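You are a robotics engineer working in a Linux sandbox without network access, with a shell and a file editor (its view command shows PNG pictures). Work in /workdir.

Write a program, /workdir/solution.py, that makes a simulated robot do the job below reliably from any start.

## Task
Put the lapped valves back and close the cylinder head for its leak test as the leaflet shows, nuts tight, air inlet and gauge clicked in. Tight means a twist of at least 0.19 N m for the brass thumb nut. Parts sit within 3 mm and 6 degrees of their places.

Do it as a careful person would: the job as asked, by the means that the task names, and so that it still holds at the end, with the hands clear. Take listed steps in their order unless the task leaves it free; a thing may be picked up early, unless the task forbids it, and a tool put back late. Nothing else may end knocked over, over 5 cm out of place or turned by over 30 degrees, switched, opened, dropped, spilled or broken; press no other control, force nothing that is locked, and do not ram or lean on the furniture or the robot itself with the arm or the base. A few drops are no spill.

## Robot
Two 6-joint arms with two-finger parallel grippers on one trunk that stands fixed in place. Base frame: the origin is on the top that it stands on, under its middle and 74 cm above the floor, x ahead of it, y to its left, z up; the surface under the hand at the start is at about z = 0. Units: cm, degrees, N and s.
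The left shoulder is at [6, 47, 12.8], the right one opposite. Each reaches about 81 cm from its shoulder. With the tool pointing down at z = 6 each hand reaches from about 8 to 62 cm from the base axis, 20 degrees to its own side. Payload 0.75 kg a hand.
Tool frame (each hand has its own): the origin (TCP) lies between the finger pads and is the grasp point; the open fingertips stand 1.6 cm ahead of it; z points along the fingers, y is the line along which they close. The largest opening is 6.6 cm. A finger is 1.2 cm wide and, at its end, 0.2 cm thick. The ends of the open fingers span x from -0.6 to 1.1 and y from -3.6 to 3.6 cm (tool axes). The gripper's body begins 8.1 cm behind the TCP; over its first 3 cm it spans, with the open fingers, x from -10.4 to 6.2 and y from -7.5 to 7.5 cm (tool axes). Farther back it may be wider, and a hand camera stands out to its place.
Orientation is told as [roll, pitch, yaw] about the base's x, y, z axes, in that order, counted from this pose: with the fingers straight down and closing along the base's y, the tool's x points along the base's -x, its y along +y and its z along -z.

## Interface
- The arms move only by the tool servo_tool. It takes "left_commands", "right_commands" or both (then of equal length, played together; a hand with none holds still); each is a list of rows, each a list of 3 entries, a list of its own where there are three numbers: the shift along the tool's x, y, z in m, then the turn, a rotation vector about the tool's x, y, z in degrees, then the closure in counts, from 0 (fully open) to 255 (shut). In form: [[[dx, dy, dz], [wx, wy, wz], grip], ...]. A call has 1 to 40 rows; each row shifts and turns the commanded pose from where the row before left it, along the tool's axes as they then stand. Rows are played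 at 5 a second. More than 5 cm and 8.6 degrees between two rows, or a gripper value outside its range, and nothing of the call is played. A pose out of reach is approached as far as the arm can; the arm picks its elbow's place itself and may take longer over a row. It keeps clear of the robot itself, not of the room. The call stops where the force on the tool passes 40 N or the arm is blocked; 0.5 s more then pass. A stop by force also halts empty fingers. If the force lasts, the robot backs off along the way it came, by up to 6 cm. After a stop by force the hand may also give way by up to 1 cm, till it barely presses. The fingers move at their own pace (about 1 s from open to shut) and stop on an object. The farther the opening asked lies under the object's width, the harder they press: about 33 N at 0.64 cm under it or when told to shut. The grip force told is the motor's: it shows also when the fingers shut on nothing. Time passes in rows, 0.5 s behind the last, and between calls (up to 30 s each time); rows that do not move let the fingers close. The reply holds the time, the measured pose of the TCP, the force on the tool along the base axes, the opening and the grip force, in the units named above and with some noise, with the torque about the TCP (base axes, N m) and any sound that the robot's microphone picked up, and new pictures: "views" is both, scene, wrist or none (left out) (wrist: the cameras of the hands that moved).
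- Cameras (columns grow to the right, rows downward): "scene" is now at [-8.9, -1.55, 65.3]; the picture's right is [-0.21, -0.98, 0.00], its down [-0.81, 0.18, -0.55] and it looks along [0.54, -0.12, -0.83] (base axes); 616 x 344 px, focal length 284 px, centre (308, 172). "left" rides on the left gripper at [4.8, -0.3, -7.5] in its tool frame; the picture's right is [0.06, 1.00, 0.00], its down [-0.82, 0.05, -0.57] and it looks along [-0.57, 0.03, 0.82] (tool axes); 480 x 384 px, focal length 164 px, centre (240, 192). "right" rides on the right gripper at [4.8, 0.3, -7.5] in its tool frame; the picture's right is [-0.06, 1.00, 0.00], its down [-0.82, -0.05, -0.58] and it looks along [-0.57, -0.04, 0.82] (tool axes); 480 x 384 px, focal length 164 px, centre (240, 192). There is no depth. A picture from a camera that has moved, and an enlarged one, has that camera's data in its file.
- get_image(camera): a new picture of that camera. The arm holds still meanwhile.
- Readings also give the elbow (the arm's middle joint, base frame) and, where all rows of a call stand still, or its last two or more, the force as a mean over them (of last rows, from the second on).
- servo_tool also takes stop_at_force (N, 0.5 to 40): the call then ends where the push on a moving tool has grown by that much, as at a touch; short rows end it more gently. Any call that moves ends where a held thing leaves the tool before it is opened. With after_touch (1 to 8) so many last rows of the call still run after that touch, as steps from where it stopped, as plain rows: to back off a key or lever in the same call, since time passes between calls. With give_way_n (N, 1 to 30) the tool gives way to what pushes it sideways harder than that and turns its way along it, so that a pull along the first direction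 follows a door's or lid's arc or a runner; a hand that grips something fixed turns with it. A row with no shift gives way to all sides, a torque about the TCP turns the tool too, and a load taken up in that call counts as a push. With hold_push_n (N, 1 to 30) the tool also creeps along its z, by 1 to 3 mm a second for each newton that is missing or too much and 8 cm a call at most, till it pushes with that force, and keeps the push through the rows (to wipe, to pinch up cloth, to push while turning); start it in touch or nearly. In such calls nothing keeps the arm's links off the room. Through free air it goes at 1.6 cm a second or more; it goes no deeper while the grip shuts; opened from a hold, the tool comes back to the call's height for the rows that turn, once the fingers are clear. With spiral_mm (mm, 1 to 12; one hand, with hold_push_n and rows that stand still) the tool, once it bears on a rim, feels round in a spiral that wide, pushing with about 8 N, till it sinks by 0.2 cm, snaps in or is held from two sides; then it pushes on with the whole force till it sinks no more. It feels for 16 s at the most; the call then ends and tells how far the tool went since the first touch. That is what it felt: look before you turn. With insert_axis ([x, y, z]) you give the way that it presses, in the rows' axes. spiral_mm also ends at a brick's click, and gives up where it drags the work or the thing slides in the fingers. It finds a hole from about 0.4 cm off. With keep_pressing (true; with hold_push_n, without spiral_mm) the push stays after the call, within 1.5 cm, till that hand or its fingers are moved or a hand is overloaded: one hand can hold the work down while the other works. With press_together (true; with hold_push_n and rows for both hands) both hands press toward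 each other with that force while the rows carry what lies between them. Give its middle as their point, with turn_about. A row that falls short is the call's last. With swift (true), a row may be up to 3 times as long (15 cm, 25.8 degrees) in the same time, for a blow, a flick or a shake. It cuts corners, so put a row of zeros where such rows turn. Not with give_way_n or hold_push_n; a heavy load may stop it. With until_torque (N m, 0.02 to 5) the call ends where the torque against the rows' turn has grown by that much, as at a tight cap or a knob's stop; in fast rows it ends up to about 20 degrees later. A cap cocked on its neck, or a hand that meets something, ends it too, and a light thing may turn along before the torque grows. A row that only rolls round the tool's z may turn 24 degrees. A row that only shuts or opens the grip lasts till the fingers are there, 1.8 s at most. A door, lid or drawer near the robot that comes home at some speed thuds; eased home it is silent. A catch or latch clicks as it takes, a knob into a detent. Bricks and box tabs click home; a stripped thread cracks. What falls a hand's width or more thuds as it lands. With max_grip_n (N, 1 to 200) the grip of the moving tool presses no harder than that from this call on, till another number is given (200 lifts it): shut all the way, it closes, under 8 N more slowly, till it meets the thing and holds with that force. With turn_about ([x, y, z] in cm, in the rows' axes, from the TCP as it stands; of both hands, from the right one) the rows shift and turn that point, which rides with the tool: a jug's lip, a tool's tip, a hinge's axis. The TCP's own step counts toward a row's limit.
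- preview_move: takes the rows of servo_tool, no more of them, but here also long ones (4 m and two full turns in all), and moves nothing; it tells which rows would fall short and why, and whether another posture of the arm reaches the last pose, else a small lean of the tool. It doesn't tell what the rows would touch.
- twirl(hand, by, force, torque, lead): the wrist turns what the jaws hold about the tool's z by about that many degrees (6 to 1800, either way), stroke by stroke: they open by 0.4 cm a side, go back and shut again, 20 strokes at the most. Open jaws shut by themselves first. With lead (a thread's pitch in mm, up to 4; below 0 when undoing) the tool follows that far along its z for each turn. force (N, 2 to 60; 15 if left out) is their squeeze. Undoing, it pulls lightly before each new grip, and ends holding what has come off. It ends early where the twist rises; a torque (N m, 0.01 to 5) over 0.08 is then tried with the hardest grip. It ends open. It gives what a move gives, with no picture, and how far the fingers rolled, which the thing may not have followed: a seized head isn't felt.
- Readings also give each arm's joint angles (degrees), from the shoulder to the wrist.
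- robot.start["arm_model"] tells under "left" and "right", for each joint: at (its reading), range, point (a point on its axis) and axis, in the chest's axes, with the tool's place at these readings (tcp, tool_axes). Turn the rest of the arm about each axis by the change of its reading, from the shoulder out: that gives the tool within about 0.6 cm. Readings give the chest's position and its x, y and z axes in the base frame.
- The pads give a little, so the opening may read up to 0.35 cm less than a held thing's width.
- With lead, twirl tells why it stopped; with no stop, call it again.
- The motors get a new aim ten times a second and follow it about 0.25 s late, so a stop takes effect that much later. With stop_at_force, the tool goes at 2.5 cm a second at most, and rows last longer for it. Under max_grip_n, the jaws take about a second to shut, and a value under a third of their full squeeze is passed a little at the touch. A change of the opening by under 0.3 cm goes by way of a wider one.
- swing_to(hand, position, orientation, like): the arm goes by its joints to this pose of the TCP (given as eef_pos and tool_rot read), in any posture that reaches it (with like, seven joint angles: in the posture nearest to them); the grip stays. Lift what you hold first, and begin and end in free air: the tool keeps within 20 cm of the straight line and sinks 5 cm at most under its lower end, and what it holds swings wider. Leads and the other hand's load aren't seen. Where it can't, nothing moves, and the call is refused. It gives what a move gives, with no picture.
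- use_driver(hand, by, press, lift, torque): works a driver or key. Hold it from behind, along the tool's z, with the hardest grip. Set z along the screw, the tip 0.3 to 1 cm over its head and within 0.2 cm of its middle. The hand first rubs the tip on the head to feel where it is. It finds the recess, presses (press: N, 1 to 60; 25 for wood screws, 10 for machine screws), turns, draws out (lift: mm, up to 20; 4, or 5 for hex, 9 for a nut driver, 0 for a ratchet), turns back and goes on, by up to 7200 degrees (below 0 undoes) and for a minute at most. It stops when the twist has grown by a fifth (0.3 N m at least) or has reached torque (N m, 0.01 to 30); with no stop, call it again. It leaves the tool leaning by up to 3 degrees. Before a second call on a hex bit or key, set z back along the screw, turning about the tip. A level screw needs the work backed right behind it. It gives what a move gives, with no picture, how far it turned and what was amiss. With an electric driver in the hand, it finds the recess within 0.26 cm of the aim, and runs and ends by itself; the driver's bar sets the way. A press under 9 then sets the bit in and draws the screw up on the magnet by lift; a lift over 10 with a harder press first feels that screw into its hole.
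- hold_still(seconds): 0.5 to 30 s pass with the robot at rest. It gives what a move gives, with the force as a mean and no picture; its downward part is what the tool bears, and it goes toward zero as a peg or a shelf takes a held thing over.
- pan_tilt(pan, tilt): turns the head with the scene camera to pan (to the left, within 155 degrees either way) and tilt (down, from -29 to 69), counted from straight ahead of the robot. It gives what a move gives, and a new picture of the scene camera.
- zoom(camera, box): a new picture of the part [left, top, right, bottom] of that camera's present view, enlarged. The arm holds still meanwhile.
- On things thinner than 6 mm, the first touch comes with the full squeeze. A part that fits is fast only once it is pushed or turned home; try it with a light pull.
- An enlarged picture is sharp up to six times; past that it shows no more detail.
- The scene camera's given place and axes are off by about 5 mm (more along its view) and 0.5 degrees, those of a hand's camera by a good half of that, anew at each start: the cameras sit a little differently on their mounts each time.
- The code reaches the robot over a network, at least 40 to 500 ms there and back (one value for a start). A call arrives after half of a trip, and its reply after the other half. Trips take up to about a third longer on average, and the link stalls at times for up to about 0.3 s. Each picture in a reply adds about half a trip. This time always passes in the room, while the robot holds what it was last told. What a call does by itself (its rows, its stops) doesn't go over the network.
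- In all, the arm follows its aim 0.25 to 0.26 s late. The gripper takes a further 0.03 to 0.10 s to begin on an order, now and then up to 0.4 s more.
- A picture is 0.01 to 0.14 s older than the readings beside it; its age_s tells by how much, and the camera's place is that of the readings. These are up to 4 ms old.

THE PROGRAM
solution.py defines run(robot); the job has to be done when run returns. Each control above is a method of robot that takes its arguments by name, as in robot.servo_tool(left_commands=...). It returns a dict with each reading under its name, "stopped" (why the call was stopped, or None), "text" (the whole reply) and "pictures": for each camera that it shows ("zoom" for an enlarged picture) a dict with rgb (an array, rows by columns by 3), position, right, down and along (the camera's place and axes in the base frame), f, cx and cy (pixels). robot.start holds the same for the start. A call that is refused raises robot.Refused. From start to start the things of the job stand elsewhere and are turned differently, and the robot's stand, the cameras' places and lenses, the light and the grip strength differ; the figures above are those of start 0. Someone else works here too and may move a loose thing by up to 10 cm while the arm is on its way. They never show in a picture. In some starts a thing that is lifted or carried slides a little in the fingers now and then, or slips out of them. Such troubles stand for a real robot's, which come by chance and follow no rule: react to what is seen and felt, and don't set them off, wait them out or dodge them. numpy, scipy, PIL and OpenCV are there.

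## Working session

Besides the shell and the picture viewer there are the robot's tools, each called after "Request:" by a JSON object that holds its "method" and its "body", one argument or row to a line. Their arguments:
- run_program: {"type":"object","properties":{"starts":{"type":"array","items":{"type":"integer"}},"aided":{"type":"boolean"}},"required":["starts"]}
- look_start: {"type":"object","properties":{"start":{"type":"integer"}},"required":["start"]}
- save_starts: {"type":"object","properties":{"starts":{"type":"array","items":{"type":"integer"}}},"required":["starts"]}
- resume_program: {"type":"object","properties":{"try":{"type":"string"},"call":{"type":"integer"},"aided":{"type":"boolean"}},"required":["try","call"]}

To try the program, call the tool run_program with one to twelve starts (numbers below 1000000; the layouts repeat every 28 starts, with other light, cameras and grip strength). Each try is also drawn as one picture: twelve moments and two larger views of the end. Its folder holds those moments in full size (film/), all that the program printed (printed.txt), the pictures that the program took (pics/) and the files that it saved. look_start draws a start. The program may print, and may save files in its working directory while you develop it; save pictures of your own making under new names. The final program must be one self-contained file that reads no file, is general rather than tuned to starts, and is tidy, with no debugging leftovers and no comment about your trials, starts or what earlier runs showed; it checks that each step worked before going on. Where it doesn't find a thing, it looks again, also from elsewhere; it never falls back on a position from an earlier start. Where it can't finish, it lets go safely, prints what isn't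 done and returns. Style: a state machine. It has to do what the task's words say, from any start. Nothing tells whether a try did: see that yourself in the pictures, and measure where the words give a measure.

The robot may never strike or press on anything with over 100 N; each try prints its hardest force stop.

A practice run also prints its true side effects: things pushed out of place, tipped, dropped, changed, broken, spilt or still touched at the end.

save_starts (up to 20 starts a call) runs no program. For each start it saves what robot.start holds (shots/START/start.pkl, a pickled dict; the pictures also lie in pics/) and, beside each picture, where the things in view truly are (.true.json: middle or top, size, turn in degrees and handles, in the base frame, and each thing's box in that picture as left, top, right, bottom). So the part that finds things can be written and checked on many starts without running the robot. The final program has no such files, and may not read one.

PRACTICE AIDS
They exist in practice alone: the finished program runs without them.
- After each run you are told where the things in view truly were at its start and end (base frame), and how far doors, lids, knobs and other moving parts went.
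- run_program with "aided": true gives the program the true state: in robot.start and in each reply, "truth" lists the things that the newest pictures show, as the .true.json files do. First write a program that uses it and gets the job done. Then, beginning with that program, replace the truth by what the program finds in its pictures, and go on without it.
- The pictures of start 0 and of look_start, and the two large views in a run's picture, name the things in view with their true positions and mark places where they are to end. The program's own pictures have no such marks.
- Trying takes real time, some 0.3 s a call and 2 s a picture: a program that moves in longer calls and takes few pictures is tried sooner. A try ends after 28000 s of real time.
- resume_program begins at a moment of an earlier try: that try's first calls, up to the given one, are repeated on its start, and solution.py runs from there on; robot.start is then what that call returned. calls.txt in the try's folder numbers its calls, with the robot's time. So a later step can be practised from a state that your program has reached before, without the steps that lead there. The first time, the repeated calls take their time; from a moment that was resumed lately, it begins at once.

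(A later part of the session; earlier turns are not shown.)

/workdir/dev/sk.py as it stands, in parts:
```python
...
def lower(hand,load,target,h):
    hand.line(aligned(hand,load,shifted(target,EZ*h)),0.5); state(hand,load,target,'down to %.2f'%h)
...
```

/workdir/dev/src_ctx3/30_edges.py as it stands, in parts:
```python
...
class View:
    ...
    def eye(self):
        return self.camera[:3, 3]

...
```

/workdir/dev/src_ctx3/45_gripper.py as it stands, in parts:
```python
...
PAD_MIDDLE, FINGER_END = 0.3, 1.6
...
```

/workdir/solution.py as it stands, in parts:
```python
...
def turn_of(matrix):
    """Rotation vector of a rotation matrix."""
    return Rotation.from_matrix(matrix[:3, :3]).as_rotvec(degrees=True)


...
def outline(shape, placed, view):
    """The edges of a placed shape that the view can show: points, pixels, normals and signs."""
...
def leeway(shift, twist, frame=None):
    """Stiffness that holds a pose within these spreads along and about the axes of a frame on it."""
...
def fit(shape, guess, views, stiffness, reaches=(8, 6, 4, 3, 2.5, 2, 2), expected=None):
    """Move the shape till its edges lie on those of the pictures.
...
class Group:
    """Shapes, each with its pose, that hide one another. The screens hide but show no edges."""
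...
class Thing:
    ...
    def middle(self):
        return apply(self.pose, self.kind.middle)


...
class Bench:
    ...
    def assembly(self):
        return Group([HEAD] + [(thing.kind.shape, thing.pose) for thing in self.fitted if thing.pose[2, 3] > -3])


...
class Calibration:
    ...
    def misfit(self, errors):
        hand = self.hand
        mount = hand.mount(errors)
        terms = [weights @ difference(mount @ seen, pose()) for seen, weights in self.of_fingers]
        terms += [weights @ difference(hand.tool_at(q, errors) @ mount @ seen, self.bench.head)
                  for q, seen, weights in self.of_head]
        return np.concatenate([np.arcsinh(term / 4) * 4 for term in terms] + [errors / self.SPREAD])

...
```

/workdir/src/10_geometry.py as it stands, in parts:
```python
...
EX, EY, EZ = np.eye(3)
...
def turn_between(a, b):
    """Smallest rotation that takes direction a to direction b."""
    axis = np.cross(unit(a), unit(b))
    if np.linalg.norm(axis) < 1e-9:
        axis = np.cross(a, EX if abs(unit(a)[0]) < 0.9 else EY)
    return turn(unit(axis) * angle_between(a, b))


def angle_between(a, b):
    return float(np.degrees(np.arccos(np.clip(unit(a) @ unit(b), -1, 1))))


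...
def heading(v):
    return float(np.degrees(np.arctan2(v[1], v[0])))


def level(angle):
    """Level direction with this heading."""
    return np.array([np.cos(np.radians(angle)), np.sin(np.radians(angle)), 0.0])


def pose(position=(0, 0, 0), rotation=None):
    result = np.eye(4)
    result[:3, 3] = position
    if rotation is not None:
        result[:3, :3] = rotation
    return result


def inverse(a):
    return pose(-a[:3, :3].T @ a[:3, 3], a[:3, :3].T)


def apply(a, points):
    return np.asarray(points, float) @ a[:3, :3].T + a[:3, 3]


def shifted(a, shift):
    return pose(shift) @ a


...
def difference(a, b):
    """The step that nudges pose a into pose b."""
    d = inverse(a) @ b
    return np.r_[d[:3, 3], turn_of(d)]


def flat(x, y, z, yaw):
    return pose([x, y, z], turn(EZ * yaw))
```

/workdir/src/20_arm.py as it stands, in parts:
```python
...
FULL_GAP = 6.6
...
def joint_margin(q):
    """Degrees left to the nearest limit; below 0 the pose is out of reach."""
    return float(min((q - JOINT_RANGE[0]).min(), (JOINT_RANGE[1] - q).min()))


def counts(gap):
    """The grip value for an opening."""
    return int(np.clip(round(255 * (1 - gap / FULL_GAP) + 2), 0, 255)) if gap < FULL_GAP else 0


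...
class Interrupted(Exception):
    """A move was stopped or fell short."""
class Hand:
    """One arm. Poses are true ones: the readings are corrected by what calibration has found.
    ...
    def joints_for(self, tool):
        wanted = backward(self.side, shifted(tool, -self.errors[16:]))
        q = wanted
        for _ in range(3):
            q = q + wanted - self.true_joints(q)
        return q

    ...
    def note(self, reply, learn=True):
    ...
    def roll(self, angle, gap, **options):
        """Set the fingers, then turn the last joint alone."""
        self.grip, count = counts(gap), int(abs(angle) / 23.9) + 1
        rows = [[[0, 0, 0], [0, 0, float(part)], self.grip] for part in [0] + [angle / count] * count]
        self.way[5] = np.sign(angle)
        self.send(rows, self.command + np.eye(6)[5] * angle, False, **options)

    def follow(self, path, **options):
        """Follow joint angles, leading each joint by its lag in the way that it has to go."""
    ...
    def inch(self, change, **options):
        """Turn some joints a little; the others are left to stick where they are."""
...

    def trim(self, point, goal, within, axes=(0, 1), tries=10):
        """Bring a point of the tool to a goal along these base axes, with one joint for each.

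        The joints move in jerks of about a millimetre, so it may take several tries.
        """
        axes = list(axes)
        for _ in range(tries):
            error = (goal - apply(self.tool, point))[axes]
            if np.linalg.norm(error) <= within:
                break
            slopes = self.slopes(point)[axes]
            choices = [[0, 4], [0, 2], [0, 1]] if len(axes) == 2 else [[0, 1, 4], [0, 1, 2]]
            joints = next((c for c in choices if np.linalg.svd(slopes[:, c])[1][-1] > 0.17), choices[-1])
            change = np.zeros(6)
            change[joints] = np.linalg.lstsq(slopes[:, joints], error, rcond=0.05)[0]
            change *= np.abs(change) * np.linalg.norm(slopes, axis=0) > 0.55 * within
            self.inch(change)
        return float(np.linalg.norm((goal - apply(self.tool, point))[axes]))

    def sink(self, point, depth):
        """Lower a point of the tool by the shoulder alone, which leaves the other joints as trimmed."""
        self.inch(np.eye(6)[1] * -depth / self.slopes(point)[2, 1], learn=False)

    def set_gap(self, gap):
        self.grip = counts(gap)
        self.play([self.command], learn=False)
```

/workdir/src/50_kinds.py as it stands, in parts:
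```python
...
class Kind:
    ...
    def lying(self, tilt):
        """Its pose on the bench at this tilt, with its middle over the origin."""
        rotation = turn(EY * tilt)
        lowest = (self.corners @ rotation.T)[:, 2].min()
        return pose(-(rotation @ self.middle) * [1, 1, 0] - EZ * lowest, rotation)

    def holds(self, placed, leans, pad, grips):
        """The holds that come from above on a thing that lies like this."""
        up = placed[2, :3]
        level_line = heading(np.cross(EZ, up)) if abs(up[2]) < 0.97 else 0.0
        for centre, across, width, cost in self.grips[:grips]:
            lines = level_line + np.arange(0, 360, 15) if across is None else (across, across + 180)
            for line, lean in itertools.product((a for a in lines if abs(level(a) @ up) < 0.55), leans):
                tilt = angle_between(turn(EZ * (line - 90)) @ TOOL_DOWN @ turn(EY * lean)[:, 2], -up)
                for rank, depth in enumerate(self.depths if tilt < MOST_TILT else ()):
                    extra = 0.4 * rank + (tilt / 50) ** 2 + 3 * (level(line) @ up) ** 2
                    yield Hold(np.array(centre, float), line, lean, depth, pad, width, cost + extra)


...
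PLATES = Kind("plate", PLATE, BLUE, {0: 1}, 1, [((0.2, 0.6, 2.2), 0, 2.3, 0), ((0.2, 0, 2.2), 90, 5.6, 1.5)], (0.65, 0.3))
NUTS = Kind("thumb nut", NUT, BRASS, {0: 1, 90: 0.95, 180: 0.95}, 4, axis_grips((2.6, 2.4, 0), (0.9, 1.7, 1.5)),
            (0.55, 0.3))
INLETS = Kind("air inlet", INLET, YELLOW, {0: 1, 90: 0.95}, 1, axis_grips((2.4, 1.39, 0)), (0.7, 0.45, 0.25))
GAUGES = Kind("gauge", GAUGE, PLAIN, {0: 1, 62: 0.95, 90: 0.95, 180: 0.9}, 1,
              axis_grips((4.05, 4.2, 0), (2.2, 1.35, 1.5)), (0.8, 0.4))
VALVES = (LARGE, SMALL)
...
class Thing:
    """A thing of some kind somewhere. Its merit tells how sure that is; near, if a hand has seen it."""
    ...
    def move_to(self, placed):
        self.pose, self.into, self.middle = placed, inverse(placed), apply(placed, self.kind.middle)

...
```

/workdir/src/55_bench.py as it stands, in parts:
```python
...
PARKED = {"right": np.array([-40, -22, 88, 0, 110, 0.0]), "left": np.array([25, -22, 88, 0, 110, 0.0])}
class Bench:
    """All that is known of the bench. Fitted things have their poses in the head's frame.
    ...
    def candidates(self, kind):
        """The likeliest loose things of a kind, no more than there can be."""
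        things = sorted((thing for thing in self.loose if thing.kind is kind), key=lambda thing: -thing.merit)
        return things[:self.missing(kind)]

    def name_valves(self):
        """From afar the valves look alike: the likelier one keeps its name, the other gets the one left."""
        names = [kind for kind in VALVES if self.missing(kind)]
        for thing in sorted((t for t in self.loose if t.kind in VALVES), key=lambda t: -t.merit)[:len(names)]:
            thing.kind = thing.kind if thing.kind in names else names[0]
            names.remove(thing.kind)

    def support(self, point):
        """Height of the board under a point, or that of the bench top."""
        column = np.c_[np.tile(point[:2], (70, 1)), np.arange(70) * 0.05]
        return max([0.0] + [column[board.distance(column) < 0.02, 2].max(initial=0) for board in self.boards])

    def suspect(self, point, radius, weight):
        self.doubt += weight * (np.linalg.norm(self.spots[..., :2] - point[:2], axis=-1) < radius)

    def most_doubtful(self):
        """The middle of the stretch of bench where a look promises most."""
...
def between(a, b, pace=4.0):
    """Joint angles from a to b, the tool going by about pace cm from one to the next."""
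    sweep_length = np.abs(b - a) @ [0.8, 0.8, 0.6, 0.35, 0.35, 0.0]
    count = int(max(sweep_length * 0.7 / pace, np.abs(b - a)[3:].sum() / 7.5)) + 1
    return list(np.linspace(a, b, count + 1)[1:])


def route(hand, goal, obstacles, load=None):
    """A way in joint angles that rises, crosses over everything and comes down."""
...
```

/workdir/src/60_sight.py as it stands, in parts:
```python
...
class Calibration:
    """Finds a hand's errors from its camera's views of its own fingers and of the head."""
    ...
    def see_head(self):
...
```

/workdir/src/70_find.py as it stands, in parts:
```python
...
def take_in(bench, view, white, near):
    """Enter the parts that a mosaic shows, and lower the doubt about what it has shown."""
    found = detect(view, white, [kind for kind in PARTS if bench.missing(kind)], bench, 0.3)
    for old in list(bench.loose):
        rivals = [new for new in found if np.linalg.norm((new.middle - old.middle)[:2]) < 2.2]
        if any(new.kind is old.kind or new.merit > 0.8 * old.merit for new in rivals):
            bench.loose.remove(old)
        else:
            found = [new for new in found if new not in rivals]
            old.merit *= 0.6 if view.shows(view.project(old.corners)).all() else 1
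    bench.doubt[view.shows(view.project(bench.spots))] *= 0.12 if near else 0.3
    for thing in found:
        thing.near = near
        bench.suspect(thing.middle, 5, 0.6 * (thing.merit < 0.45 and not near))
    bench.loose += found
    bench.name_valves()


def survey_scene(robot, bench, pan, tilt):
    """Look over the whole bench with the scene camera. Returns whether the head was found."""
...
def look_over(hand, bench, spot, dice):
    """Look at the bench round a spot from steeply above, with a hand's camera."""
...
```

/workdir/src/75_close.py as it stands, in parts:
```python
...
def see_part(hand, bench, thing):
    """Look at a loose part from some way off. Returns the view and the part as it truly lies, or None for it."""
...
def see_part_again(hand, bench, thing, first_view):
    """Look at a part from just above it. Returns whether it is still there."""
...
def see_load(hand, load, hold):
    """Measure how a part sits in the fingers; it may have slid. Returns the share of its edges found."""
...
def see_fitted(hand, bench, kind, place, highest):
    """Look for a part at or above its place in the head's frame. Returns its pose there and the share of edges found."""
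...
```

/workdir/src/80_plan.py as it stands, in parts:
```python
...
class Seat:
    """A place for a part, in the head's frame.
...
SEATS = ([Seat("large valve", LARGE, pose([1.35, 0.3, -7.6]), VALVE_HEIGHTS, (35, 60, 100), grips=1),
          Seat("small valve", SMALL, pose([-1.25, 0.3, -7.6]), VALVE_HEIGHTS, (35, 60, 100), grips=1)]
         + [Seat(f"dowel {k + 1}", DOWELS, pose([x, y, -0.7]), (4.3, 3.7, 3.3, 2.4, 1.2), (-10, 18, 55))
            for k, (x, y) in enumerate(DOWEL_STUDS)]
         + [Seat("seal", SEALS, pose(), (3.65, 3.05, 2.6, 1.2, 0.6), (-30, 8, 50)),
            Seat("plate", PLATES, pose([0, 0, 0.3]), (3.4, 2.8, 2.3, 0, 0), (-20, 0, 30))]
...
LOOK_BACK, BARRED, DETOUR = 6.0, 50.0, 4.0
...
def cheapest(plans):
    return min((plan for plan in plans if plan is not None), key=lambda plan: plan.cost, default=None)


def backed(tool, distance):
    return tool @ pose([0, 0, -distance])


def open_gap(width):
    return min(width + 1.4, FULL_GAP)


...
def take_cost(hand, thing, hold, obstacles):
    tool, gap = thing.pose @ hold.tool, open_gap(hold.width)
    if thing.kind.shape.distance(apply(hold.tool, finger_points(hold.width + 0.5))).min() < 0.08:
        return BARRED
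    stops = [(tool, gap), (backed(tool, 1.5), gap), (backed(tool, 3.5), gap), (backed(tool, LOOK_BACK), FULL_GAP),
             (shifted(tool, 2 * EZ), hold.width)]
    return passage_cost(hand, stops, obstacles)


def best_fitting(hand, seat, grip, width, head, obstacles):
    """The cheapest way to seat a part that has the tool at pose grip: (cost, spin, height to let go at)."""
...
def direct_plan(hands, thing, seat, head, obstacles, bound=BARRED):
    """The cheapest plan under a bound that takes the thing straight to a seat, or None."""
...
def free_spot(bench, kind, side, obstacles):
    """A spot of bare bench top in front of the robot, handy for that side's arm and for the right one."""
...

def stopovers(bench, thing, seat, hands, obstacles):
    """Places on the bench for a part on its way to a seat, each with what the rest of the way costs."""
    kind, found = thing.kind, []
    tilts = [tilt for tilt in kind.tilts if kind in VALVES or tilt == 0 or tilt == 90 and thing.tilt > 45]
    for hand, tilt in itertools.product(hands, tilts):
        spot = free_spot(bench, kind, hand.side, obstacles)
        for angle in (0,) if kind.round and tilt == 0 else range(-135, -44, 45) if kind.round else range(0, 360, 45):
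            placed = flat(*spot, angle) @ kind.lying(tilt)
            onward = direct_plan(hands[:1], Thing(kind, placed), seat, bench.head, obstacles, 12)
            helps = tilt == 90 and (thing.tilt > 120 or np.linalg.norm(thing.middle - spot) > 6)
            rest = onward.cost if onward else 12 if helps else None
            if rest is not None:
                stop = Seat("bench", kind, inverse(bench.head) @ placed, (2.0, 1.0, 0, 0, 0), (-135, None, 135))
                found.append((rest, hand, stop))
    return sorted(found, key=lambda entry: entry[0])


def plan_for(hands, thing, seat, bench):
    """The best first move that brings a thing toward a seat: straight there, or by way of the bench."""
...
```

```bash
cd /workdir; python3 - <<'E'
def sub(f,a,b,n=1):
    s=open(f).read(); assert a in s,(f,a); open(f,'w').write(s.replace(a,b,n))
f='src/50_kinds.py'
sub(f,'''        level_line = heading(np.cross(EZ, up)) if abs(up[2]) < 0.97 else 0.0
        for centre, across, width, cost in self.grips[:grips]:
            lines = level_line + np.arange(0, 360, 15) if across is None else (across, across + 180)
            for line, lean in itertools.product((a for a in lines if abs(level(a) @ up) < 0.55), leans):
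''','''        anyhow = np.arange(0, 360, 15)
        if abs(up[2]) < 0.97:
            anyhow = heading(np.cross(EZ, up)) + np.add.outer((0, 180), (0, -7, 7, -15, 15, -27, 27)).ravel()
        for centre, across, width, cost in self.grips[:grips]:
            for line, lean in itertools.product(anyhow if across is None else (across, across + 180), leans):
''')
f='src/80_plan.py'
sub(f,'''             (shifted(tool, 2 * EZ), hold.width)]''','''             (lifted(tool), hold.width)]''')
sub(f,'''def open_gap(''','''def lifted(tool):
    return shifted(backed(tool, 1.5), 0.7 * EZ)


def open_gap(''')
E
cat > src/90_job.py <<'E'
# --------------------------------------------------------------------------------------------
# The job, as a state machine
# --------------------------------------------------------------------------------------------

SURVEY_ANGLES = [(-18, 54), (-34, 50), (0, 50)]
MOST_ROUNDS, MOST_TROUBLES = 45, 8
OFFSETS = [(0, 0), (0, 0), (0.1, 0), (-0.1, 0), (0, 0.1), (0, -0.1), (0.13, 0.13), (-0.13, -0.13), (0.13, -0.13), (-0.13, 0.13)]
STROKE_END, NUT_OPEN, NUT_SOFT, NUT_FINGERTIPS = 160, 3.0, 2.0, 2.3
SEATED_TWIST, TIGHT_TWIST, AIMED_TWIST = 0.15, 0.27, 0.34

State = enum.Enum("State", "SURVEY CALIBRATE CHOOSE SEARCH APPROACH GRASP CARRY SET_DOWN INSERT SCREW TIGHTEN "
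                           "CLICK RELEASE VERIFY PRESS RECOVER FINISH END")


class Job:
    """Each state is a method that does one step, checks it, and returns the next state."""

    def __init__(self, robot):
        self.robot, self.bench, self.dice = robot, Bench(), np.random.default_rng(1)
        self.hands = [Hand(robot, "right"), Hand(robot, "left")]
        self.hand, self.todo = self.hands[0], list(SEATS)
        self.plan = self.load = self.target = self.release_height = None
        self.rounds = self.troubles = self.misses = self.strokes = 0
        self.on_stud = False

    def run(self):
        state = State.SURVEY
        while state is not State.END:
            try:
                state = getattr(self, state.name.lower())()
            except (Interrupted, self.robot.Refused) as trouble:
                print(f"{state.name.lower()}: {trouble}")
                self.troubles += 1
                self.hand.wariness += 0.15 * ("out of reach" in str(trouble))
                giving_up = self.troubles > MOST_TROUBLES or self.bench.head is None
                state = State.END if state is State.FINISH else State.FINISH if giving_up else State.RECOVER
        print("Not done: " + ", ".join(seat.name for seat in self.todo) if self.todo else "All parts are fitted.")

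    # ---- Helpers

    def go(self, q, without=None):
        self.hand.follow(route(self.hand, q, self.bench.obstacles(without), self.load))

    def park(self):
        self.hand.grip = 0
        if np.abs(self.hand.q - PARKED[self.hand.side]).max() > 5:
            self.go(PARKED[self.hand.side])

    def use(self, hand):
        if hand is not self.hand:
            self.park()
            self.hand = hand

    def holding(self):
        return self.load is not None and self.hand.gap > 0.5 * self.plan.hold.width - 0.05

    def check_load(self):
        if not self.holding():
            raise Interrupted(f"the {self.load.kind.name} has left the fingers")

    def height(self):
        """How far the load's foot is above its place."""
        return apply(self.hand.tool, self.load.pose[:3, 3])[2] - self.target[2, 3]

    def tool_for(self, offset):
        """The tool pose that has the load this far off its place; a round one keeps its spin."""
        place, now = shifted(self.target, offset), self.hand.tool @ self.load.pose
        if self.load.kind.round:
            place = pose(place[:3, 3], turn_between(now[:3, 2], place[:3, 2]) @ now[:3, :3])
        return place @ self.load.into

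    def lower_to(self, height, offset=(0, 0)):
        self.hand.line(self.tool_for([*offset, height]), 0.5, learn=False)

    def forget(self, thing):
        """The thing is not where it was taken to be: look round there next."""
        self.bench.loose.remove(thing)
        self.bench.mistakes.append((thing.kind, thing.middle))
        self.bench.suspect(thing.middle, 12, 2 if thing.merit > 0.45 else 0.3)

    # ---- Finding out where things are

    def survey(self):
        for hand in self.hands:
            hand.follow(between(hand.q, PARKED[hand.side], 6))
        found = any(survey_scene(self.robot, self.bench, pan, tilt) for pan, tilt in SURVEY_ANGLES)
        return State.CALIBRATE if found else State.FINISH

    def calibrate(self):
        calibration, first = Calibration(self.hand, self.bench), self.hand is self.hands[0]
        if calibration.run() or calibration.run():
            return State.SEARCH if first else State.CHOOSE
        if first:
            return State.FINISH
        self.hands.remove(self.hand)
        return State.CHOOSE

    def search(self):
        self.use(self.hands[0])
        look_over(self.hand, self.bench, self.bench.most_doubtful(), self.dice)
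        return State.CHOOSE

    def choose(self):
        """Pick the part for the next seat, the hand for it and the hold."""
        self.rounds += 1
        if not self.todo or self.rounds > MOST_ROUNDS:
            return State.FINISH
        if self.hands[0].white is None:
            return State.CALIBRATE
        seats = [seat for seat in self.todo if seat is self.todo[0] or seat.kind in VALVES]
        options = [(thing, seat) for seat in seats for thing in self.bench.candidates(seat.kind)
                   if thing.merit > (0.36 if thing.near or self.rounds > 3 else 0.44)]
        plans = [direct_plan(self.hands, thing, seat, self.bench.head, self.bench.obstacles(thing), 2 * DETOUR)
                 for thing, seat in options]
        self.plan = cheapest(plans) or cheapest(plan_for(self.hands, thing, seat, self.bench) for thing, seat in options)
        if self.plan is None:
            for thing, _ in options:
                self.bench.suspect(thing.middle, 6, 3)
            return State.SEARCH
        self.use(self.plan.hand)
        return State.APPROACH if self.hand.white is not None else State.CALIBRATE

    # ---- Taking a part

    def approach(self):
        """Bring the open fingers round the part, looking at it twice on the way."""
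        hand, bench, thing, hold = self.hand, self.bench, self.plan.thing, self.plan.hold
        hand.grip = 0
        self.go(hand.joints_for(backed(thing.pose @ hold.tool, LOOK_BACK)))
        view, seen = see_part(hand, bench, thing)
        if seen is None:
            self.forget(thing)
            return State.CHOOSE
        planned = take_cost(hand, thing, hold, bench.obstacles(thing))
        as_expected = seen.kind is thing.kind and angle_between(seen.pose[:3, 2], thing.pose[:3, 2]) < 12
        bench.correct(thing, seen)
        if not as_expected or take_cost(hand, thing, hold, bench.obstacles(thing)) > planned + 2:
            return State.CHOOSE
        hand.grip = counts(open_gap(hold.width))
        hand.line(backed(thing.pose @ hold.tool, 2.0))
        if not see_part_again(hand, bench, thing, view):
            hand.line(backed(hand.tool, 3))
            self.forget(thing)
            return State.CHOOSE
        hand.line(thing.pose @ hold.tool, 1.2)
        return State.GRASP

    def grasp(self):
        hand, thing, hold = self.hand, self.plan.thing, self.plan.hold
        hand.set_gap(0)
        if not -0.42 < hand.gap - hold.width < 0.15:
            hand.set_gap(open_gap(hold.width))
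            hand.line(backed(hand.tool, 4))
            self.forget(thing)
            return State.CHOOSE
        inside = inverse(hand.tool) @ thing.pose
        self.load = Thing(thing.kind, shifted(inside, -EY * apply(inside, hold.centre)[1]))
        self.bench.loose.remove(thing)
        self.misses = 0
        hand.line(lifted(hand.tool), 1.2, learn=False)
        self.check_load()
        see_load(hand, self.load, hold)
        return State.CARRY

    def carry(self):
        """Bring the part over its seat, and measure both."""
        hand, bench, load, plan = self.hand, self.bench, self.load, self.plan
        place = bench.head @ plan.seat.pose
        cost, spin, self.release_height = best_fitting(hand, plan.seat, load.into, plan.hold.width, bench.head,
                                                       bench.obstacles())
        if plan.seat in SEATS and (cost > BARRED + 4 or self.misses >= len(OFFSETS)):
            plan.seat = way_station(bench, hand, load, plan.hold.width)
            return State.CARRY
        tool = place @ flat(0, 0, 0, spin) @ load.into
        tool = shifted(tool, EZ * plan.seat.look)
        aside = 8 * tool[:3, 1] + 0.5 * EZ if plan.seat.kind is PLATES and plan.seat in SEATS else 0 * EZ
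        aside = max((aside, aside * [-1, -1, 1]), key=lambda shift: min(joint_margin(hand.joints_for(shifted(tool, shift))), 12))
        self.go(hand.joints_for(shifted(tool, aside)))
        self.check_load()
        see_load(hand, load, plan.hold)
        if plan.seat not in SEATS:
            self.target = place
            return State.SET_DOWN
        _, head = see_head(hand, bench, Thing(load.kind, hand.tool @ load.pose))
        self.target = head @ bench.place_of(plan.seat)
        if aside.any():
            hand.line(tool)
        return State.INSERT

    def set_down(self):
        """Put the part on the bench, to take it again with a better hold."""
        hand, load = self.hand, self.load
        self.lower_to(-0.15)
        hand.set_gap(open_gap(self.plan.hold.width))
        self.bench.loose.append(Thing(load.kind, shifted(hand.tool @ load.pose, -EZ * self.height()), 0.9, True))
        self.load = None
        hand.line(backed(hand.tool, 4), 1.5)
        return State.CHOOSE

    # ---- Fitting it

    def insert(self):
        """Line the part up and feel whether it goes in; if not, lift it and try a little to one side."""
        hand, load, seat = self.hand, self.load, self.plan.seat
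        foot, offset = load.pose[:3, 3], OFFSETS[self.misses]
        hand.line(self.tool_for([*offset, seat.hover]), 1.2)
        way_down = hand.slopes(foot)[:, 1] / hand.slopes(foot)[2, 1]
        mouth = self.target[:3, 3] + [*offset, seat.entry]
        hand.trim(foot, mouth + way_down * (seat.hover - seat.entry), 0.09 if load.kind in VALVES else 0.045, way_down)
        self.check_load()
        depth = 0.22 if load.kind is NUTS else 0.4
        for push in (0.6, 0.4, 0.3):
            hand.sink(foot, self.height() - seat.entry + push if push == 0.6 else push)
            if self.height() < seat.entry - depth:
                return {NUTS: State.SCREW, INLETS: State.CLICK, GAUGES: State.CLICK}.get(load.kind, State.RELEASE)
        return self.miss()

    def miss(self):
        self.misses += 1
        self.hand.line(self.tool_for([0, 0, self.plan.seat.look]), 1.0, learn=False)
        return State.CARRY

    def screw(self):
        """Run the nut down in strokes of the wrist, with a grip so soft that it slips at the seat."""
        hand = self.hand
        if not self.on_stud:
            self.on_stud, self.load, self.strokes = True, None, 0
            hand.roll(min(STROKE_END - hand.q[5], 200), 0)
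        while self.strokes < 10:
            self.regrip_nut()
            self.strokes += 1
            try:
                hand.roll(STROKE_END - hand.command[5], NUT_SOFT, until_torque=SEATED_TWIST)
            except Interrupted as stop:
                if "torque" not in str(stop):
                    raise
                return State.TIGHTEN
            if hand.gap < NUT_SOFT + 0.1:
                self.on_stud = False
                return State.VERIFY
            if hand.twist > SEATED_TWIST + 0.05:
                return State.TIGHTEN
        return State.TIGHTEN

    def regrip_nut(self):
        """Let the nut go, wind the wrist back and centre it over the stud."""
        hand = self.hand
        hand.roll(-STROKE_END - hand.command[5], NUT_OPEN)
        centred = pose(self.target[:3, 3] + EZ * (NUT_FINGERTIPS + FINGER_END),
                       turn_between(hand.tool[:3, 2], -EZ) @ hand.tool[:3, :3])
        error = difference(hand.tool, centred)
        if np.linalg.norm(error[:2]) > 0.13 or abs(error[2]) > 0.2 or np.linalg.norm(error[3:]) > 1.5:
            hand.line(centred)

    def tighten(self):
        """Turn on in small steps with the hardest grip till the twist is enough."""
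        hand, twists = self.hand, []
        if hand.q[5] > STROKE_END - 35:
            self.regrip_nut()
        for _ in range(10):
            hand.roll(4, 0)
            twists.append(hand.twist)
            if len(twists) > 1 and np.mean(twists[-2:]) > AIMED_TWIST:
                break
        twists += [self.robot.hold_still(seconds=0.5)[hand.side + "_torque"][2] for _ in range(3)]
        if np.mean(twists[-5:]) > TIGHT_TWIST:
            self.on_stud = False
            return State.RELEASE
        self.strokes, self.rounds = min(self.strokes, 8), self.rounds + 10
        return State.SCREW if self.rounds < MOST_ROUNDS else State.FINISH

    def click(self):
        """Push the part home till its catch is heard."""
        self.hand.heard = ""
        for height in (0.2, -0.3, -0.6, -0.9, -1.2):
            self.lower_to(height)
            if "snap" in self.hand.heard or "click" in self.hand.heard:
                return State.RELEASE
        return self.miss()

    def release(self):
        hand = self.hand
        if self.load is not None and self.load.kind not in (INLETS, GAUGES):
            self.lower_to(self.release_height - 0.15 * (self.load.kind is PLATES))
        hand.set_gap(min(self.plan.hold.width + 0.7, FULL_GAP))
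        self.load, self.misses = None, 0
        hand.line(shifted(backed(hand.tool, 2.5), EZ * 1.5), 1.5, learn=False)
        return State.VERIFY

    def verify(self):
        """Look whether the part sits in its place."""
        hand, bench, seat = self.hand, self.bench, self.plan.seat
        hand.set_gap(FULL_GAP)
        place = bench.place_of(seat)
        placed, share = see_fitted(hand, bench, seat.kind, place, seat.entry + 0.4)
        if share < 0.2:
            bench.suspect(bench.head[:3, 3], 18, 2)
            return State.CHOOSE
        if placed[2, 3] - place[2, 3] > 0.3 and self.misses < 2:
            return State.PRESS
        bench.fitted.append(Thing(seat.kind, place if seat.kind.round else flat(*placed[:2, 3], place[2, 3], heading(placed[:, 0]))))
        self.todo.remove(seat)
        self.rounds = self.troubles = 0
        print(f"Fitted: {seat.name}")
        return State.CHOOSE

    def press(self):
        """Push a part that has stuck on its way down."""
        self.misses += 1
        return State.VERIFY

    # ---- Trouble, and the end

    def recover(self):
        """Get clear after a move that was stopped, and go on from what the hand then holds."""
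        hand = self.hand
        hand.note(self.robot.hold_still(seconds=0.5), False)
        if self.on_stud:
            return State.SCREW
        if self.holding():
            self.misses += 1
            hand.line(shifted(hand.tool, 1.5 * EZ), learn=False)
            return State.CARRY
        if self.load is not None:
            self.bench.suspect(hand.tool[:3, 3], 11, 3)
            self.load = None
        hand.set_gap(open_gap(max(hand.gap, 0)))
        hand.line(lifted(hand.tool), learn=False)
        return State.CHOOSE

    def finish(self):
        """Lay down whatever is still held, and take the hands clear."""
        if self.holding():
            self.plan.seat = way_station(self.bench, self.hand, self.load, self.plan.hold.width)
            self.carry()
            self.set_down()
        if self.bench.head is not None:
            self.load = None
            self.hand.set_gap(FULL_GAP)
            self.park()
        return State.END


def run(robot):
    Job(robot).run()
E
python3 - <<'E'
def sub(f,a,b,n=1):
    s=open(f).read(); assert a in s,(f,a); open(f,'w').write(s.replace(a,b,n))
f='src/20_arm.py'
s=open(f).read()
a=s.index('    def trim'); b=s.index('    def sink')
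s=s[:a]+'''    def trim(self, point, goal, within, way_down):
        """Bring a point of the tool onto the line through goal along way_down, with two joints.

        The joints move in jerks of about a millimetre, so it may take several tries.
        """
        onto_level = np.c_[np.eye(2), -way_down[:2] / way_down[2]]
        for _ in range(10):
            error = onto_level @ (goal - apply(self.tool, point))
            if np.linalg.norm(error) <= within:
                break
            slopes = onto_level @ self.slopes(point)
            joints = next((c for c in ([0, 4], [0, 2]) if np.linalg.svd(slopes[:, c])[1][-1] > 0.17), [0, 2])
            change = np.zeros(6)
            change[joints] = np.linalg.lstsq(slopes[:, joints], error, rcond=0.05)[0]
            self.inch(change * (np.abs(change) * np.linalg.norm(slopes, axis=0) > 0.55 * within))

'''+s[b:]
open(f,'w').write(s)
f='src/55_bench.py'
sub(f,'''    def support(self''','''    def correct(self, thing, seen):
        """Take over what a close look has found; the scene camera erred alike on the things round about."""
        shift = (seen.middle - thing.middle) * [1, 1, 0]
        if not thing.near and np.linalg.norm(shift) < 1.2:
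            for other in self.loose + self.boards:
                if not other.near and np.linalg.norm(other.middle - thing.middle) < 14:
                    other.move_to(shifted(other.pose, 0.8 * shift))
        thing.kind, thing.merit, thing.near = seen.kind, 0.5 + seen.merit, True
        thing.move_to(seen.pose)
        self.name_valves()

    def place_of(self, seat):
        """A seat's pose in the head's frame; the ports go with the plate as it has come to lie."""
        plates = [thing.pose for thing in self.fitted if thing.kind is PLATES and seat.kind in (INLETS, GAUGES)]
        return shifted(plates[0], -EZ * plates[0][2, 3]) @ seat.pose if plates else seat.pose

    def support(self''')
f='src/80_plan.py'
sub(f,'''                stop = Seat("bench", kind, inverse(bench.head) @ placed, (2.0, 1.0, 0, 0, 0), (-135, None, 135))
                found.append((rest, hand, stop))
''','''                found.append((rest, hand, bench_seat(bench, kind, placed)))
''')
sub(f,'''def stopovers(''','''def bench_seat(bench, kind, placed):
    return Seat("bench", kind, inverse(bench.head) @ placed, (2.0, 1.0, 0, 0, 0), (-135, None, 135))


def way_station(bench, hand, load, width):
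    """The handiest place on the bench to lay down what a hand holds."""
    kind, obstacles = load.kind, bench.obstacles()
    spot = free_spot(bench, kind, hand.side, obstacles)
    seats = [bench_seat(bench, kind, flat(*spot, angle) @ kind.lying(tilt))
             for tilt in kind.tilts if tilt in (0, 90) or kind in VALVES for angle in range(-135, 181, 45)]
    return min(seats, key=lambda seat: best_fitting(hand, seat, load.into, width, bench.head, obstacles)[0])


def stopovers(''')
E
cd dev; timeout 570 python3 n2.py 36 41 42 43 44 46 50 2>&1 | cut -c1-200
```

```text
36(y-10):
   large valve [23.24 21.14  0.7 ] tilt 82 -> large valve left lean 75 cost 4.8 3s
   seal [40.74 12.34  1.4 ] tilt 0 -> seal left lean 15 cost 3.3 0s
   thumb nut 4 [38.24 -7.66  1.6 ] tilt 0 -> bench right lean 15 cost 4.5 1s
   air inlet [ 38.04 -14.66   0.7 ] tilt 90 -> bench right lean 112 cost 15.1 9s
   air inlet [  9.  -19.5   0.7] tilt 90 -> air inlet right lean 38 cost 7.1 1s [32s]
41(y-10):
   large valve [36.03  1.77  1.6 ] tilt 97 -> bench left lean -98 cost 12.5 27s
   small valve [8.43 7.27 0.6 ] tilt 83 -> small valve left lean 60 cost 5.4 2s
   dowel 2 [39.93 -5.33  1.  ] tilt 0 -> dowel 2 left lean 30 cost 4.4 3s
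   seal [40.23 15.77  1.4 ] tilt 0 -> seal left lean 15 cost 3.5 0s
   thumb nut 3 [26.03  2.47  1.6 ] tilt 0 -> bench right lean 8 cost 4.2 2s
   thumb nut 4 [ 10.73 -35.03   1.2 ] tilt 90 -> bench right lean -60 cost 5.6 1s [50s]
42(y-16):
   large valve [30.94 15.32  0.7 ] tilt 82 -> large valve left lean 68 cost 5.3 2s
   air inlet [ 17.14 -10.68   0.7 ] tilt 90 -> bench right lean 105 cost 15.0 8s
   air inlet [  9.  -12.    0.7] tilt 90 -> air inlet right lean 38 cost 7.3 1s [19s]
43(y-20): [11s]
44(y-25):
   small valve [29.75  6.36  0.6 ] tilt 83 -> bench right lean 82 cost 9.4 25s [37s]
46(y-15):
   thumb nut 4 [ 36.63 -12.02   1.6 ] tilt 0 -> bench right lean -30 cost 7.9 3s [26s]
50(y-15):
   small valve [ 28.04 -23.38   1.4 ] tilt 97 -> bench right lean 82 cost 11.3 26s [45s]
```

```bash
cd /workdir; df -h . | tail -1; du -sh runs; ls runs/024_start0 runs/028_start0/pics | head -30; python3 - <<'E'
def sub(f,a,b,n=1):
    s=open(f).read(); assert a in s,(f,a); open(f,'w').write(s.replace(a,b,n))
f='src/90_job.py'
sub(f,'''        way_down = hand.slopes(foot)[:, 1] / hand.slopes(foot)[2, 1]
        mouth = self.target[:3, 3] + [*offset, seat.entry]
        hand.trim(foot, mouth + way_down * (seat.hover - seat.entry), 0.09 if load.kind in VALVES else 0.045, way_down)
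        self.check_load()
        depth = 0.22 if load.kind is NUTS else 0.4
        for push in (0.6, 0.4, 0.3):
            hand.sink(foot, self.height() - seat.entry + push if push == 0.6 else push)
            if self.height() < seat.entry - depth:
''','''        hand.trim(foot, self.target[:3, 3] + [*offset, seat.entry], 0.09 if load.kind in VALVES else 0.045)
        self.check_load()
        for push in (self.height() - seat.entry + 0.6, 0.4):
            hand.sink(foot, push)
            if self.height() < seat.entry - (0.22 if load.kind is NUTS else 0.35):
''')
sub(f,'''        self.bench.suspect(thing.middle, 12, 2 if thing.merit > 0.45 else 0.3)
''','''        self.bench.suspect(thing.middle, 12, 2 if thing.merit > 0.45 else 0.3)
        return State.SEARCH
''')
sub(f,'''            self.forget(thing)
            return State.CHOOSE
''','''            return self.forget(thing)
''',3)
sub(f,'''        hand.set_gap(0)
        if not -0.42 < hand.gap - hold.width < 0.15:
''','''        hand.set_gap(0)
        for seat in self.todo:
            if thing.kind in VALVES and seat.kind in VALVES and abs(hand.gap + 0.15 - seat.kind.grips[0][2]) < 0.12:
                self.plan.seat = seat if self.plan.seat in SEATS else self.plan.seat
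                thing.kind, hold.width = seat.kind, seat.kind.grips[0][2]
        if not -min(0.42, 0.6 * hold.width) < hand.gap - hold.width < 0.15:
''')
sub(f,'''                self.on_stud = False
                return State.VERIFY
''','''                self.on_stud = False
                return State.RELEASE
''')
sub(f,'''        hand.set_gap(FULL_GAP)
        place = bench.place_of(seat)''','''        place = bench.place_of(seat)''')
sub(f,'''            self.hand.set_gap(FULL_GAP)
            self.park()''','''            self.hand.set_gap(open_gap(max(self.hand.gap, 0)))
            self.park()''')
sub(f,'''        self.todo.remove(seat)
''','''        bench.name_valves()
        self.todo.remove(seat)
''')
f='src/20_arm.py'
sub(f,'''    def trim(self, point, goal, within, way_down):
        """Bring a point of the tool onto the line through goal along way_down, with two joints.
''','''    def trim(self, point, goal, within):
        """Bring a point of the tool to where the shoulder alone will sink it to a goal.
''')
sub(f,'''        onto_level = np.c_''','''        way_down = self.slopes(point)[:, 1]
        onto_level = np.c_''')
E
cat > dev/dbg.py <<'E'


# ======== development wrapper ========
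import pickle, time, traceback
np.set_printoptions(precision=2,suppress=True,linewidth=200)
G=dict(job=None,n=0,views=[],t0=time.time(),calls=0,rec=[])
def F(v): return '['+' '.join('%.2f'%x for x in np.ravel(v))+']'
def show(tag,view,items,scale=1):
    m=(255*(view.rgb/255.)**0.8).astype(np.uint8)
    m[view.hidden>0]=(m[view.hidden>0]*0.8+np.array([0,0,30])).astype(np.uint8)
    cols=[(0,255,0),(255,0,255),(0,255,255),(255,255,0),(255,0,0)]
    for k,(shape,T) in enumerate(items):
        for u in outline(shape,T,view)[1]:
            cv2.circle(m,tuple(int(v) for v in np.rint(u*16)),10,cols[k%5],-1,cv2.LINE_AA,4)
    cv2.imwrite('d%03d_%s.jpg'%(G['n'],tag),m[...,::-1],[cv2.IMWRITE_JPEG_QUALITY,85]); G['n']+=1
    return 'd%d'%(G['n']-1)
def keep(tag,view,**k):
    G['rec'].append(dict(k,tag=tag,n=G['n'],png=cv2.imencode('.png',view.rgb)[1],hid=cv2.imencode('.png',view.hidden)[1],f=view.f,centre=view.centre,camera=view.camera))
def wrap_fn(name,after,before=None):
    old=globals()[name]
    def new(*a,**k):
        b=before(*a,**k) if before else None
        r=old(*a,**k); after(r,b,*a,**k); return r
    globals()[name]=new
wrap_fn('snapshot',lambda r,b,*a,**k:G['views'].append(r) or G['views'].__delitem__(slice(0,-3)))
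def _a(r,b,hand,bench,thing):
    v,s=r; keep('look',v,kind=thing.kind.name,guess=thing.pose,pose=s and s.pose,tool=hand.tool)
    if s is None: print('   look: NOT FOUND',thing.kind.name,F(thing.middle),show('look',v,[(thing.kind.shape,thing.pose)]))
    else: print('   look',s.kind.name,'d',F(s.middle-thing.middle),'z %.2f tilt %.0f merit %.2f'%(s.middle[2],s.tilt,s.merit),show('look',v,[(s.kind.shape,s.pose)]))
wrap_fn('see_part',_a)
def _a(r,b,hand,bench,thing,v1):
    v=G['views'][-1]; keep('look2',v,kind=thing.kind.name,pose=thing.pose,tool=hand.tool)
    print('   look2',r,F(thing.middle-b),'%.2f'%fit(thing.kind.shape,thing.pose,[v],leeway(.01,.01),(2,))[1],show('look2',v,[(thing.kind.shape,thing.pose)]))
wrap_fn('see_part_again',_a,lambda h,b,t,v:t.middle.copy())
def _a(r,b,hand,load,hold):
    v=G['views'][-1]; keep('held',v,kind=load.kind.name,pose=hand.tool@load.pose,tool=hand.tool,centre=hold.centre) if 0 else keep('held',v,kind=load.kind.name,pose=hand.tool@load.pose,guess=hand.tool@b,tool=hand.tool,grip=hold.centre)
    print('   held',F(apply(load.pose,hold.centre)-apply(b,hold.centre)),F(turn_of(load.pose@inverse(b))),'%.2f gap %.2f'%(r,hand.gap),show('held',v,[(load.kind.shape,hand.tool@load.pose)]))
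wrap_fn('see_load',_a,lambda h,l,o:l.pose.copy())
def _a(r,b,hand,bench,screen):
    v,H=r; shape=Group([bench.assembly()],[(screen.kind.shape,inverse(bench.head)@screen.pose)]); G['site']=r
    if G['state']=='verify': return
    print('   site',F(difference(bench.head,H)),'%.2f n%d'%(fit(shape,H,[v],leeway(.01,.01),(2,))[1],len(outline(shape,H,v)[0])),show('site',v,[(shape,H)]))
wrap_fn('see_head',_a)
def _a(r,b,hand,bench,kind,place,highest):
    v,H=G['site']; keep('fitted',v,kind=kind.name,pose=H@r[0],head=H)
    print('   fitted',F(difference(place,r[0])),'%.2f'%r[1],show('fitted',v,[(Group([kind.shape],[(bench.assembly(),inverse(r[0]))]),H@r[0])]))
wrap_fn('see_fitted',_a)
def _a(r,b,bench,view,white,near):
    new=[t for t in bench.loose if t not in b]
    print('   seen',' | '.join('%s %s t%.0f %.2f'%(t.kind.name,F(t.middle),t.tilt,t.merit) for t in new),'leaf %.1f'%bench.leaflets[1].min(),show('seen',view,[(t.kind.shape,t.pose) for t in new+bench.boards]))
wrap_fn('take_in',_a,lambda bench,*a:list(bench.loose))
def wrap_method(cls,name,after):
    old=getattr(cls,name)
    def new(self,*a,**k):
        try: return old(self,*a,**k)
        finally: after(self,*a,**k)
    setattr(cls,name,new)
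def where(tag):
    j=G['job']; h=j.hand; s='   %s'%tag
    if j.load is not None and j.target is not None:
        now=h.tool@j.load.pose; s+=' %s tilt %.1f'%(F(apply(inverse(j.target),now[:3,3]) if j.target[2,2]>0.9 else now[:3,3]-j.target[:3,3]),angle_between(now[:3,2],j.target[:3,2]))
    print(s,'F',F(h.force),h.heard[-12:] if G['state']=='click' else '')
wrap_method(Hand,'trim',lambda s,*a:where('trim'))
wrap_method(Hand,'sink',lambda s,*a:where('sunk'))
wrap_method(Job,'lower_to',lambda s,h,*a:where('down %.1f'%h))
def _r(s,angle,gap,**k):
    if angle>0: print('   roll %d q5 %.1f tip %s tw %.2f gap %.2f %.0fN'%(angle,s.q[5],F(apply(s.tool,[0,0,1.6])-G['job'].target[:3,3]),s.twist,s.gap,s.reply[s.side+'_grip_force']),F(s.force),'STOP' if s.reply['stopped'] else '')
wrap_method(Hand,'roll',_r)
def _c(s):
    m=s.misfit(s.hand.errors)
    print('   cal',s.hand.side,len(s.of_fingers),len(s.of_head),'rms %.2f'%np.sqrt(np.mean(m**2)),F(s.hand.errors),s.hand.white)
wrap_method(Calibration,'run',_c)
def state_wrap(name):
    old=getattr(Job,name)
    def new(self):
        G['job']=self; G['state']=name
        t=max(h.reply['clock'] for h in self.hands)
        print('%s t=%.0f c=%d real=%.0f'%(name.upper(),t,G['calls'],time.time()-G['t0']))
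        if name=='grasp':
            h=self.hand; p=self.plan; print('   at',F(apply(inverse(h.tool),apply(p.thing.pose,p.hold.centre))-apply(inverse(p.hold.tool),p.hold.centre)),F(h.force))
        try: r=old(self)
        except Interrupted: print('   text:',[l for l in self.hand.reply['text'].split('\n') if not l.startswith(('left','right_','chest','head','clock'))],F(self.hand.tool[:3,3]),F(self.hand.q),F(self.hand.force)); raise
        if name=='choose' and self.plan is not None and r in (State.APPROACH,State.CALIBRATE):
            p=self.plan; print('   plan %s %s -> %s %s lean %.0f z%.1f depth %.2f cost %.1f'%(p.thing.kind.name,F(p.thing.middle),p.seat.name,p.hand.side,p.hold.lean,p.hold.centre[2],p.hold.style[2],p.cost))
        if name=='grasp' and self.load is None: print('   GAP WRONG')
        return r
    setattr(Job,name,new)
for _s in State:
    if _s is not State.END: state_wrap(_s.name.lower())
class Counted:
    def __init__(s,r): s.r=r; s.start=r.start; s.Refused=r.Refused
    def __getattr__(s,n):
        def f(**k):
            G['calls']+=1; r=getattr(s.r,n)(**k)
            if 'heard' in r.get('text','') and G['state']!='click': print('   HEARD',r['text'].partition('heard')[2].split('\n')[0])
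            return r
        return f
def run(robot):
    try: Job(Counted(robot)).run()
    finally: pickle.dump(G['rec'],open('rec.pkl','wb'))
E
cat > dev/b.sh <<'E'
#!/bin/bash
# build solution.py: b.sh (clean) or b.sh d [extra files] (with the development wrapper)
cd /workdir
python3 - "$@" <<'P'
import sys,glob
parts=[open(f).read().rstrip('\n') for f in sorted(glob.glob('src/*.py'))]
s='\n\n\n'.join(parts)+'\n'
if len(sys.argv)>1: s+=open('dev/dbg.py').read()+''.join(open(f).read() for f in sys.argv[2:])
open('solution.py','w').write(s)
P
python3 -m py_compile solution.py && python3 -c "import solution" && (python3 -m pyflakes solution.py 2>/dev/null; true)
E
chmod +x dev/b.sh; dev/b.sh d
```

```text
/dev/vda        252G  2.2G   79G   3% /
742M	runs
runs/024_start0:
calls.txt
d000_look.jpg
d001_look2.jpg
d002_held.jpg
d003_site.jpg
d004_low.jpg
d005_site.jpg
d006_look.jpg
d007_look2.jpg
d008_held.jpg
d009_site.jpg
d010_low.jpg
d011_site.jpg
extra.pkl
film
film.png
log.pkl
pics
printed.txt
solution.py

runs/028_start0/pics:
000_left.json
000_left.png
000_right.json
000_right.png
000_scene.json
000_scene.png
001_scene.json
```

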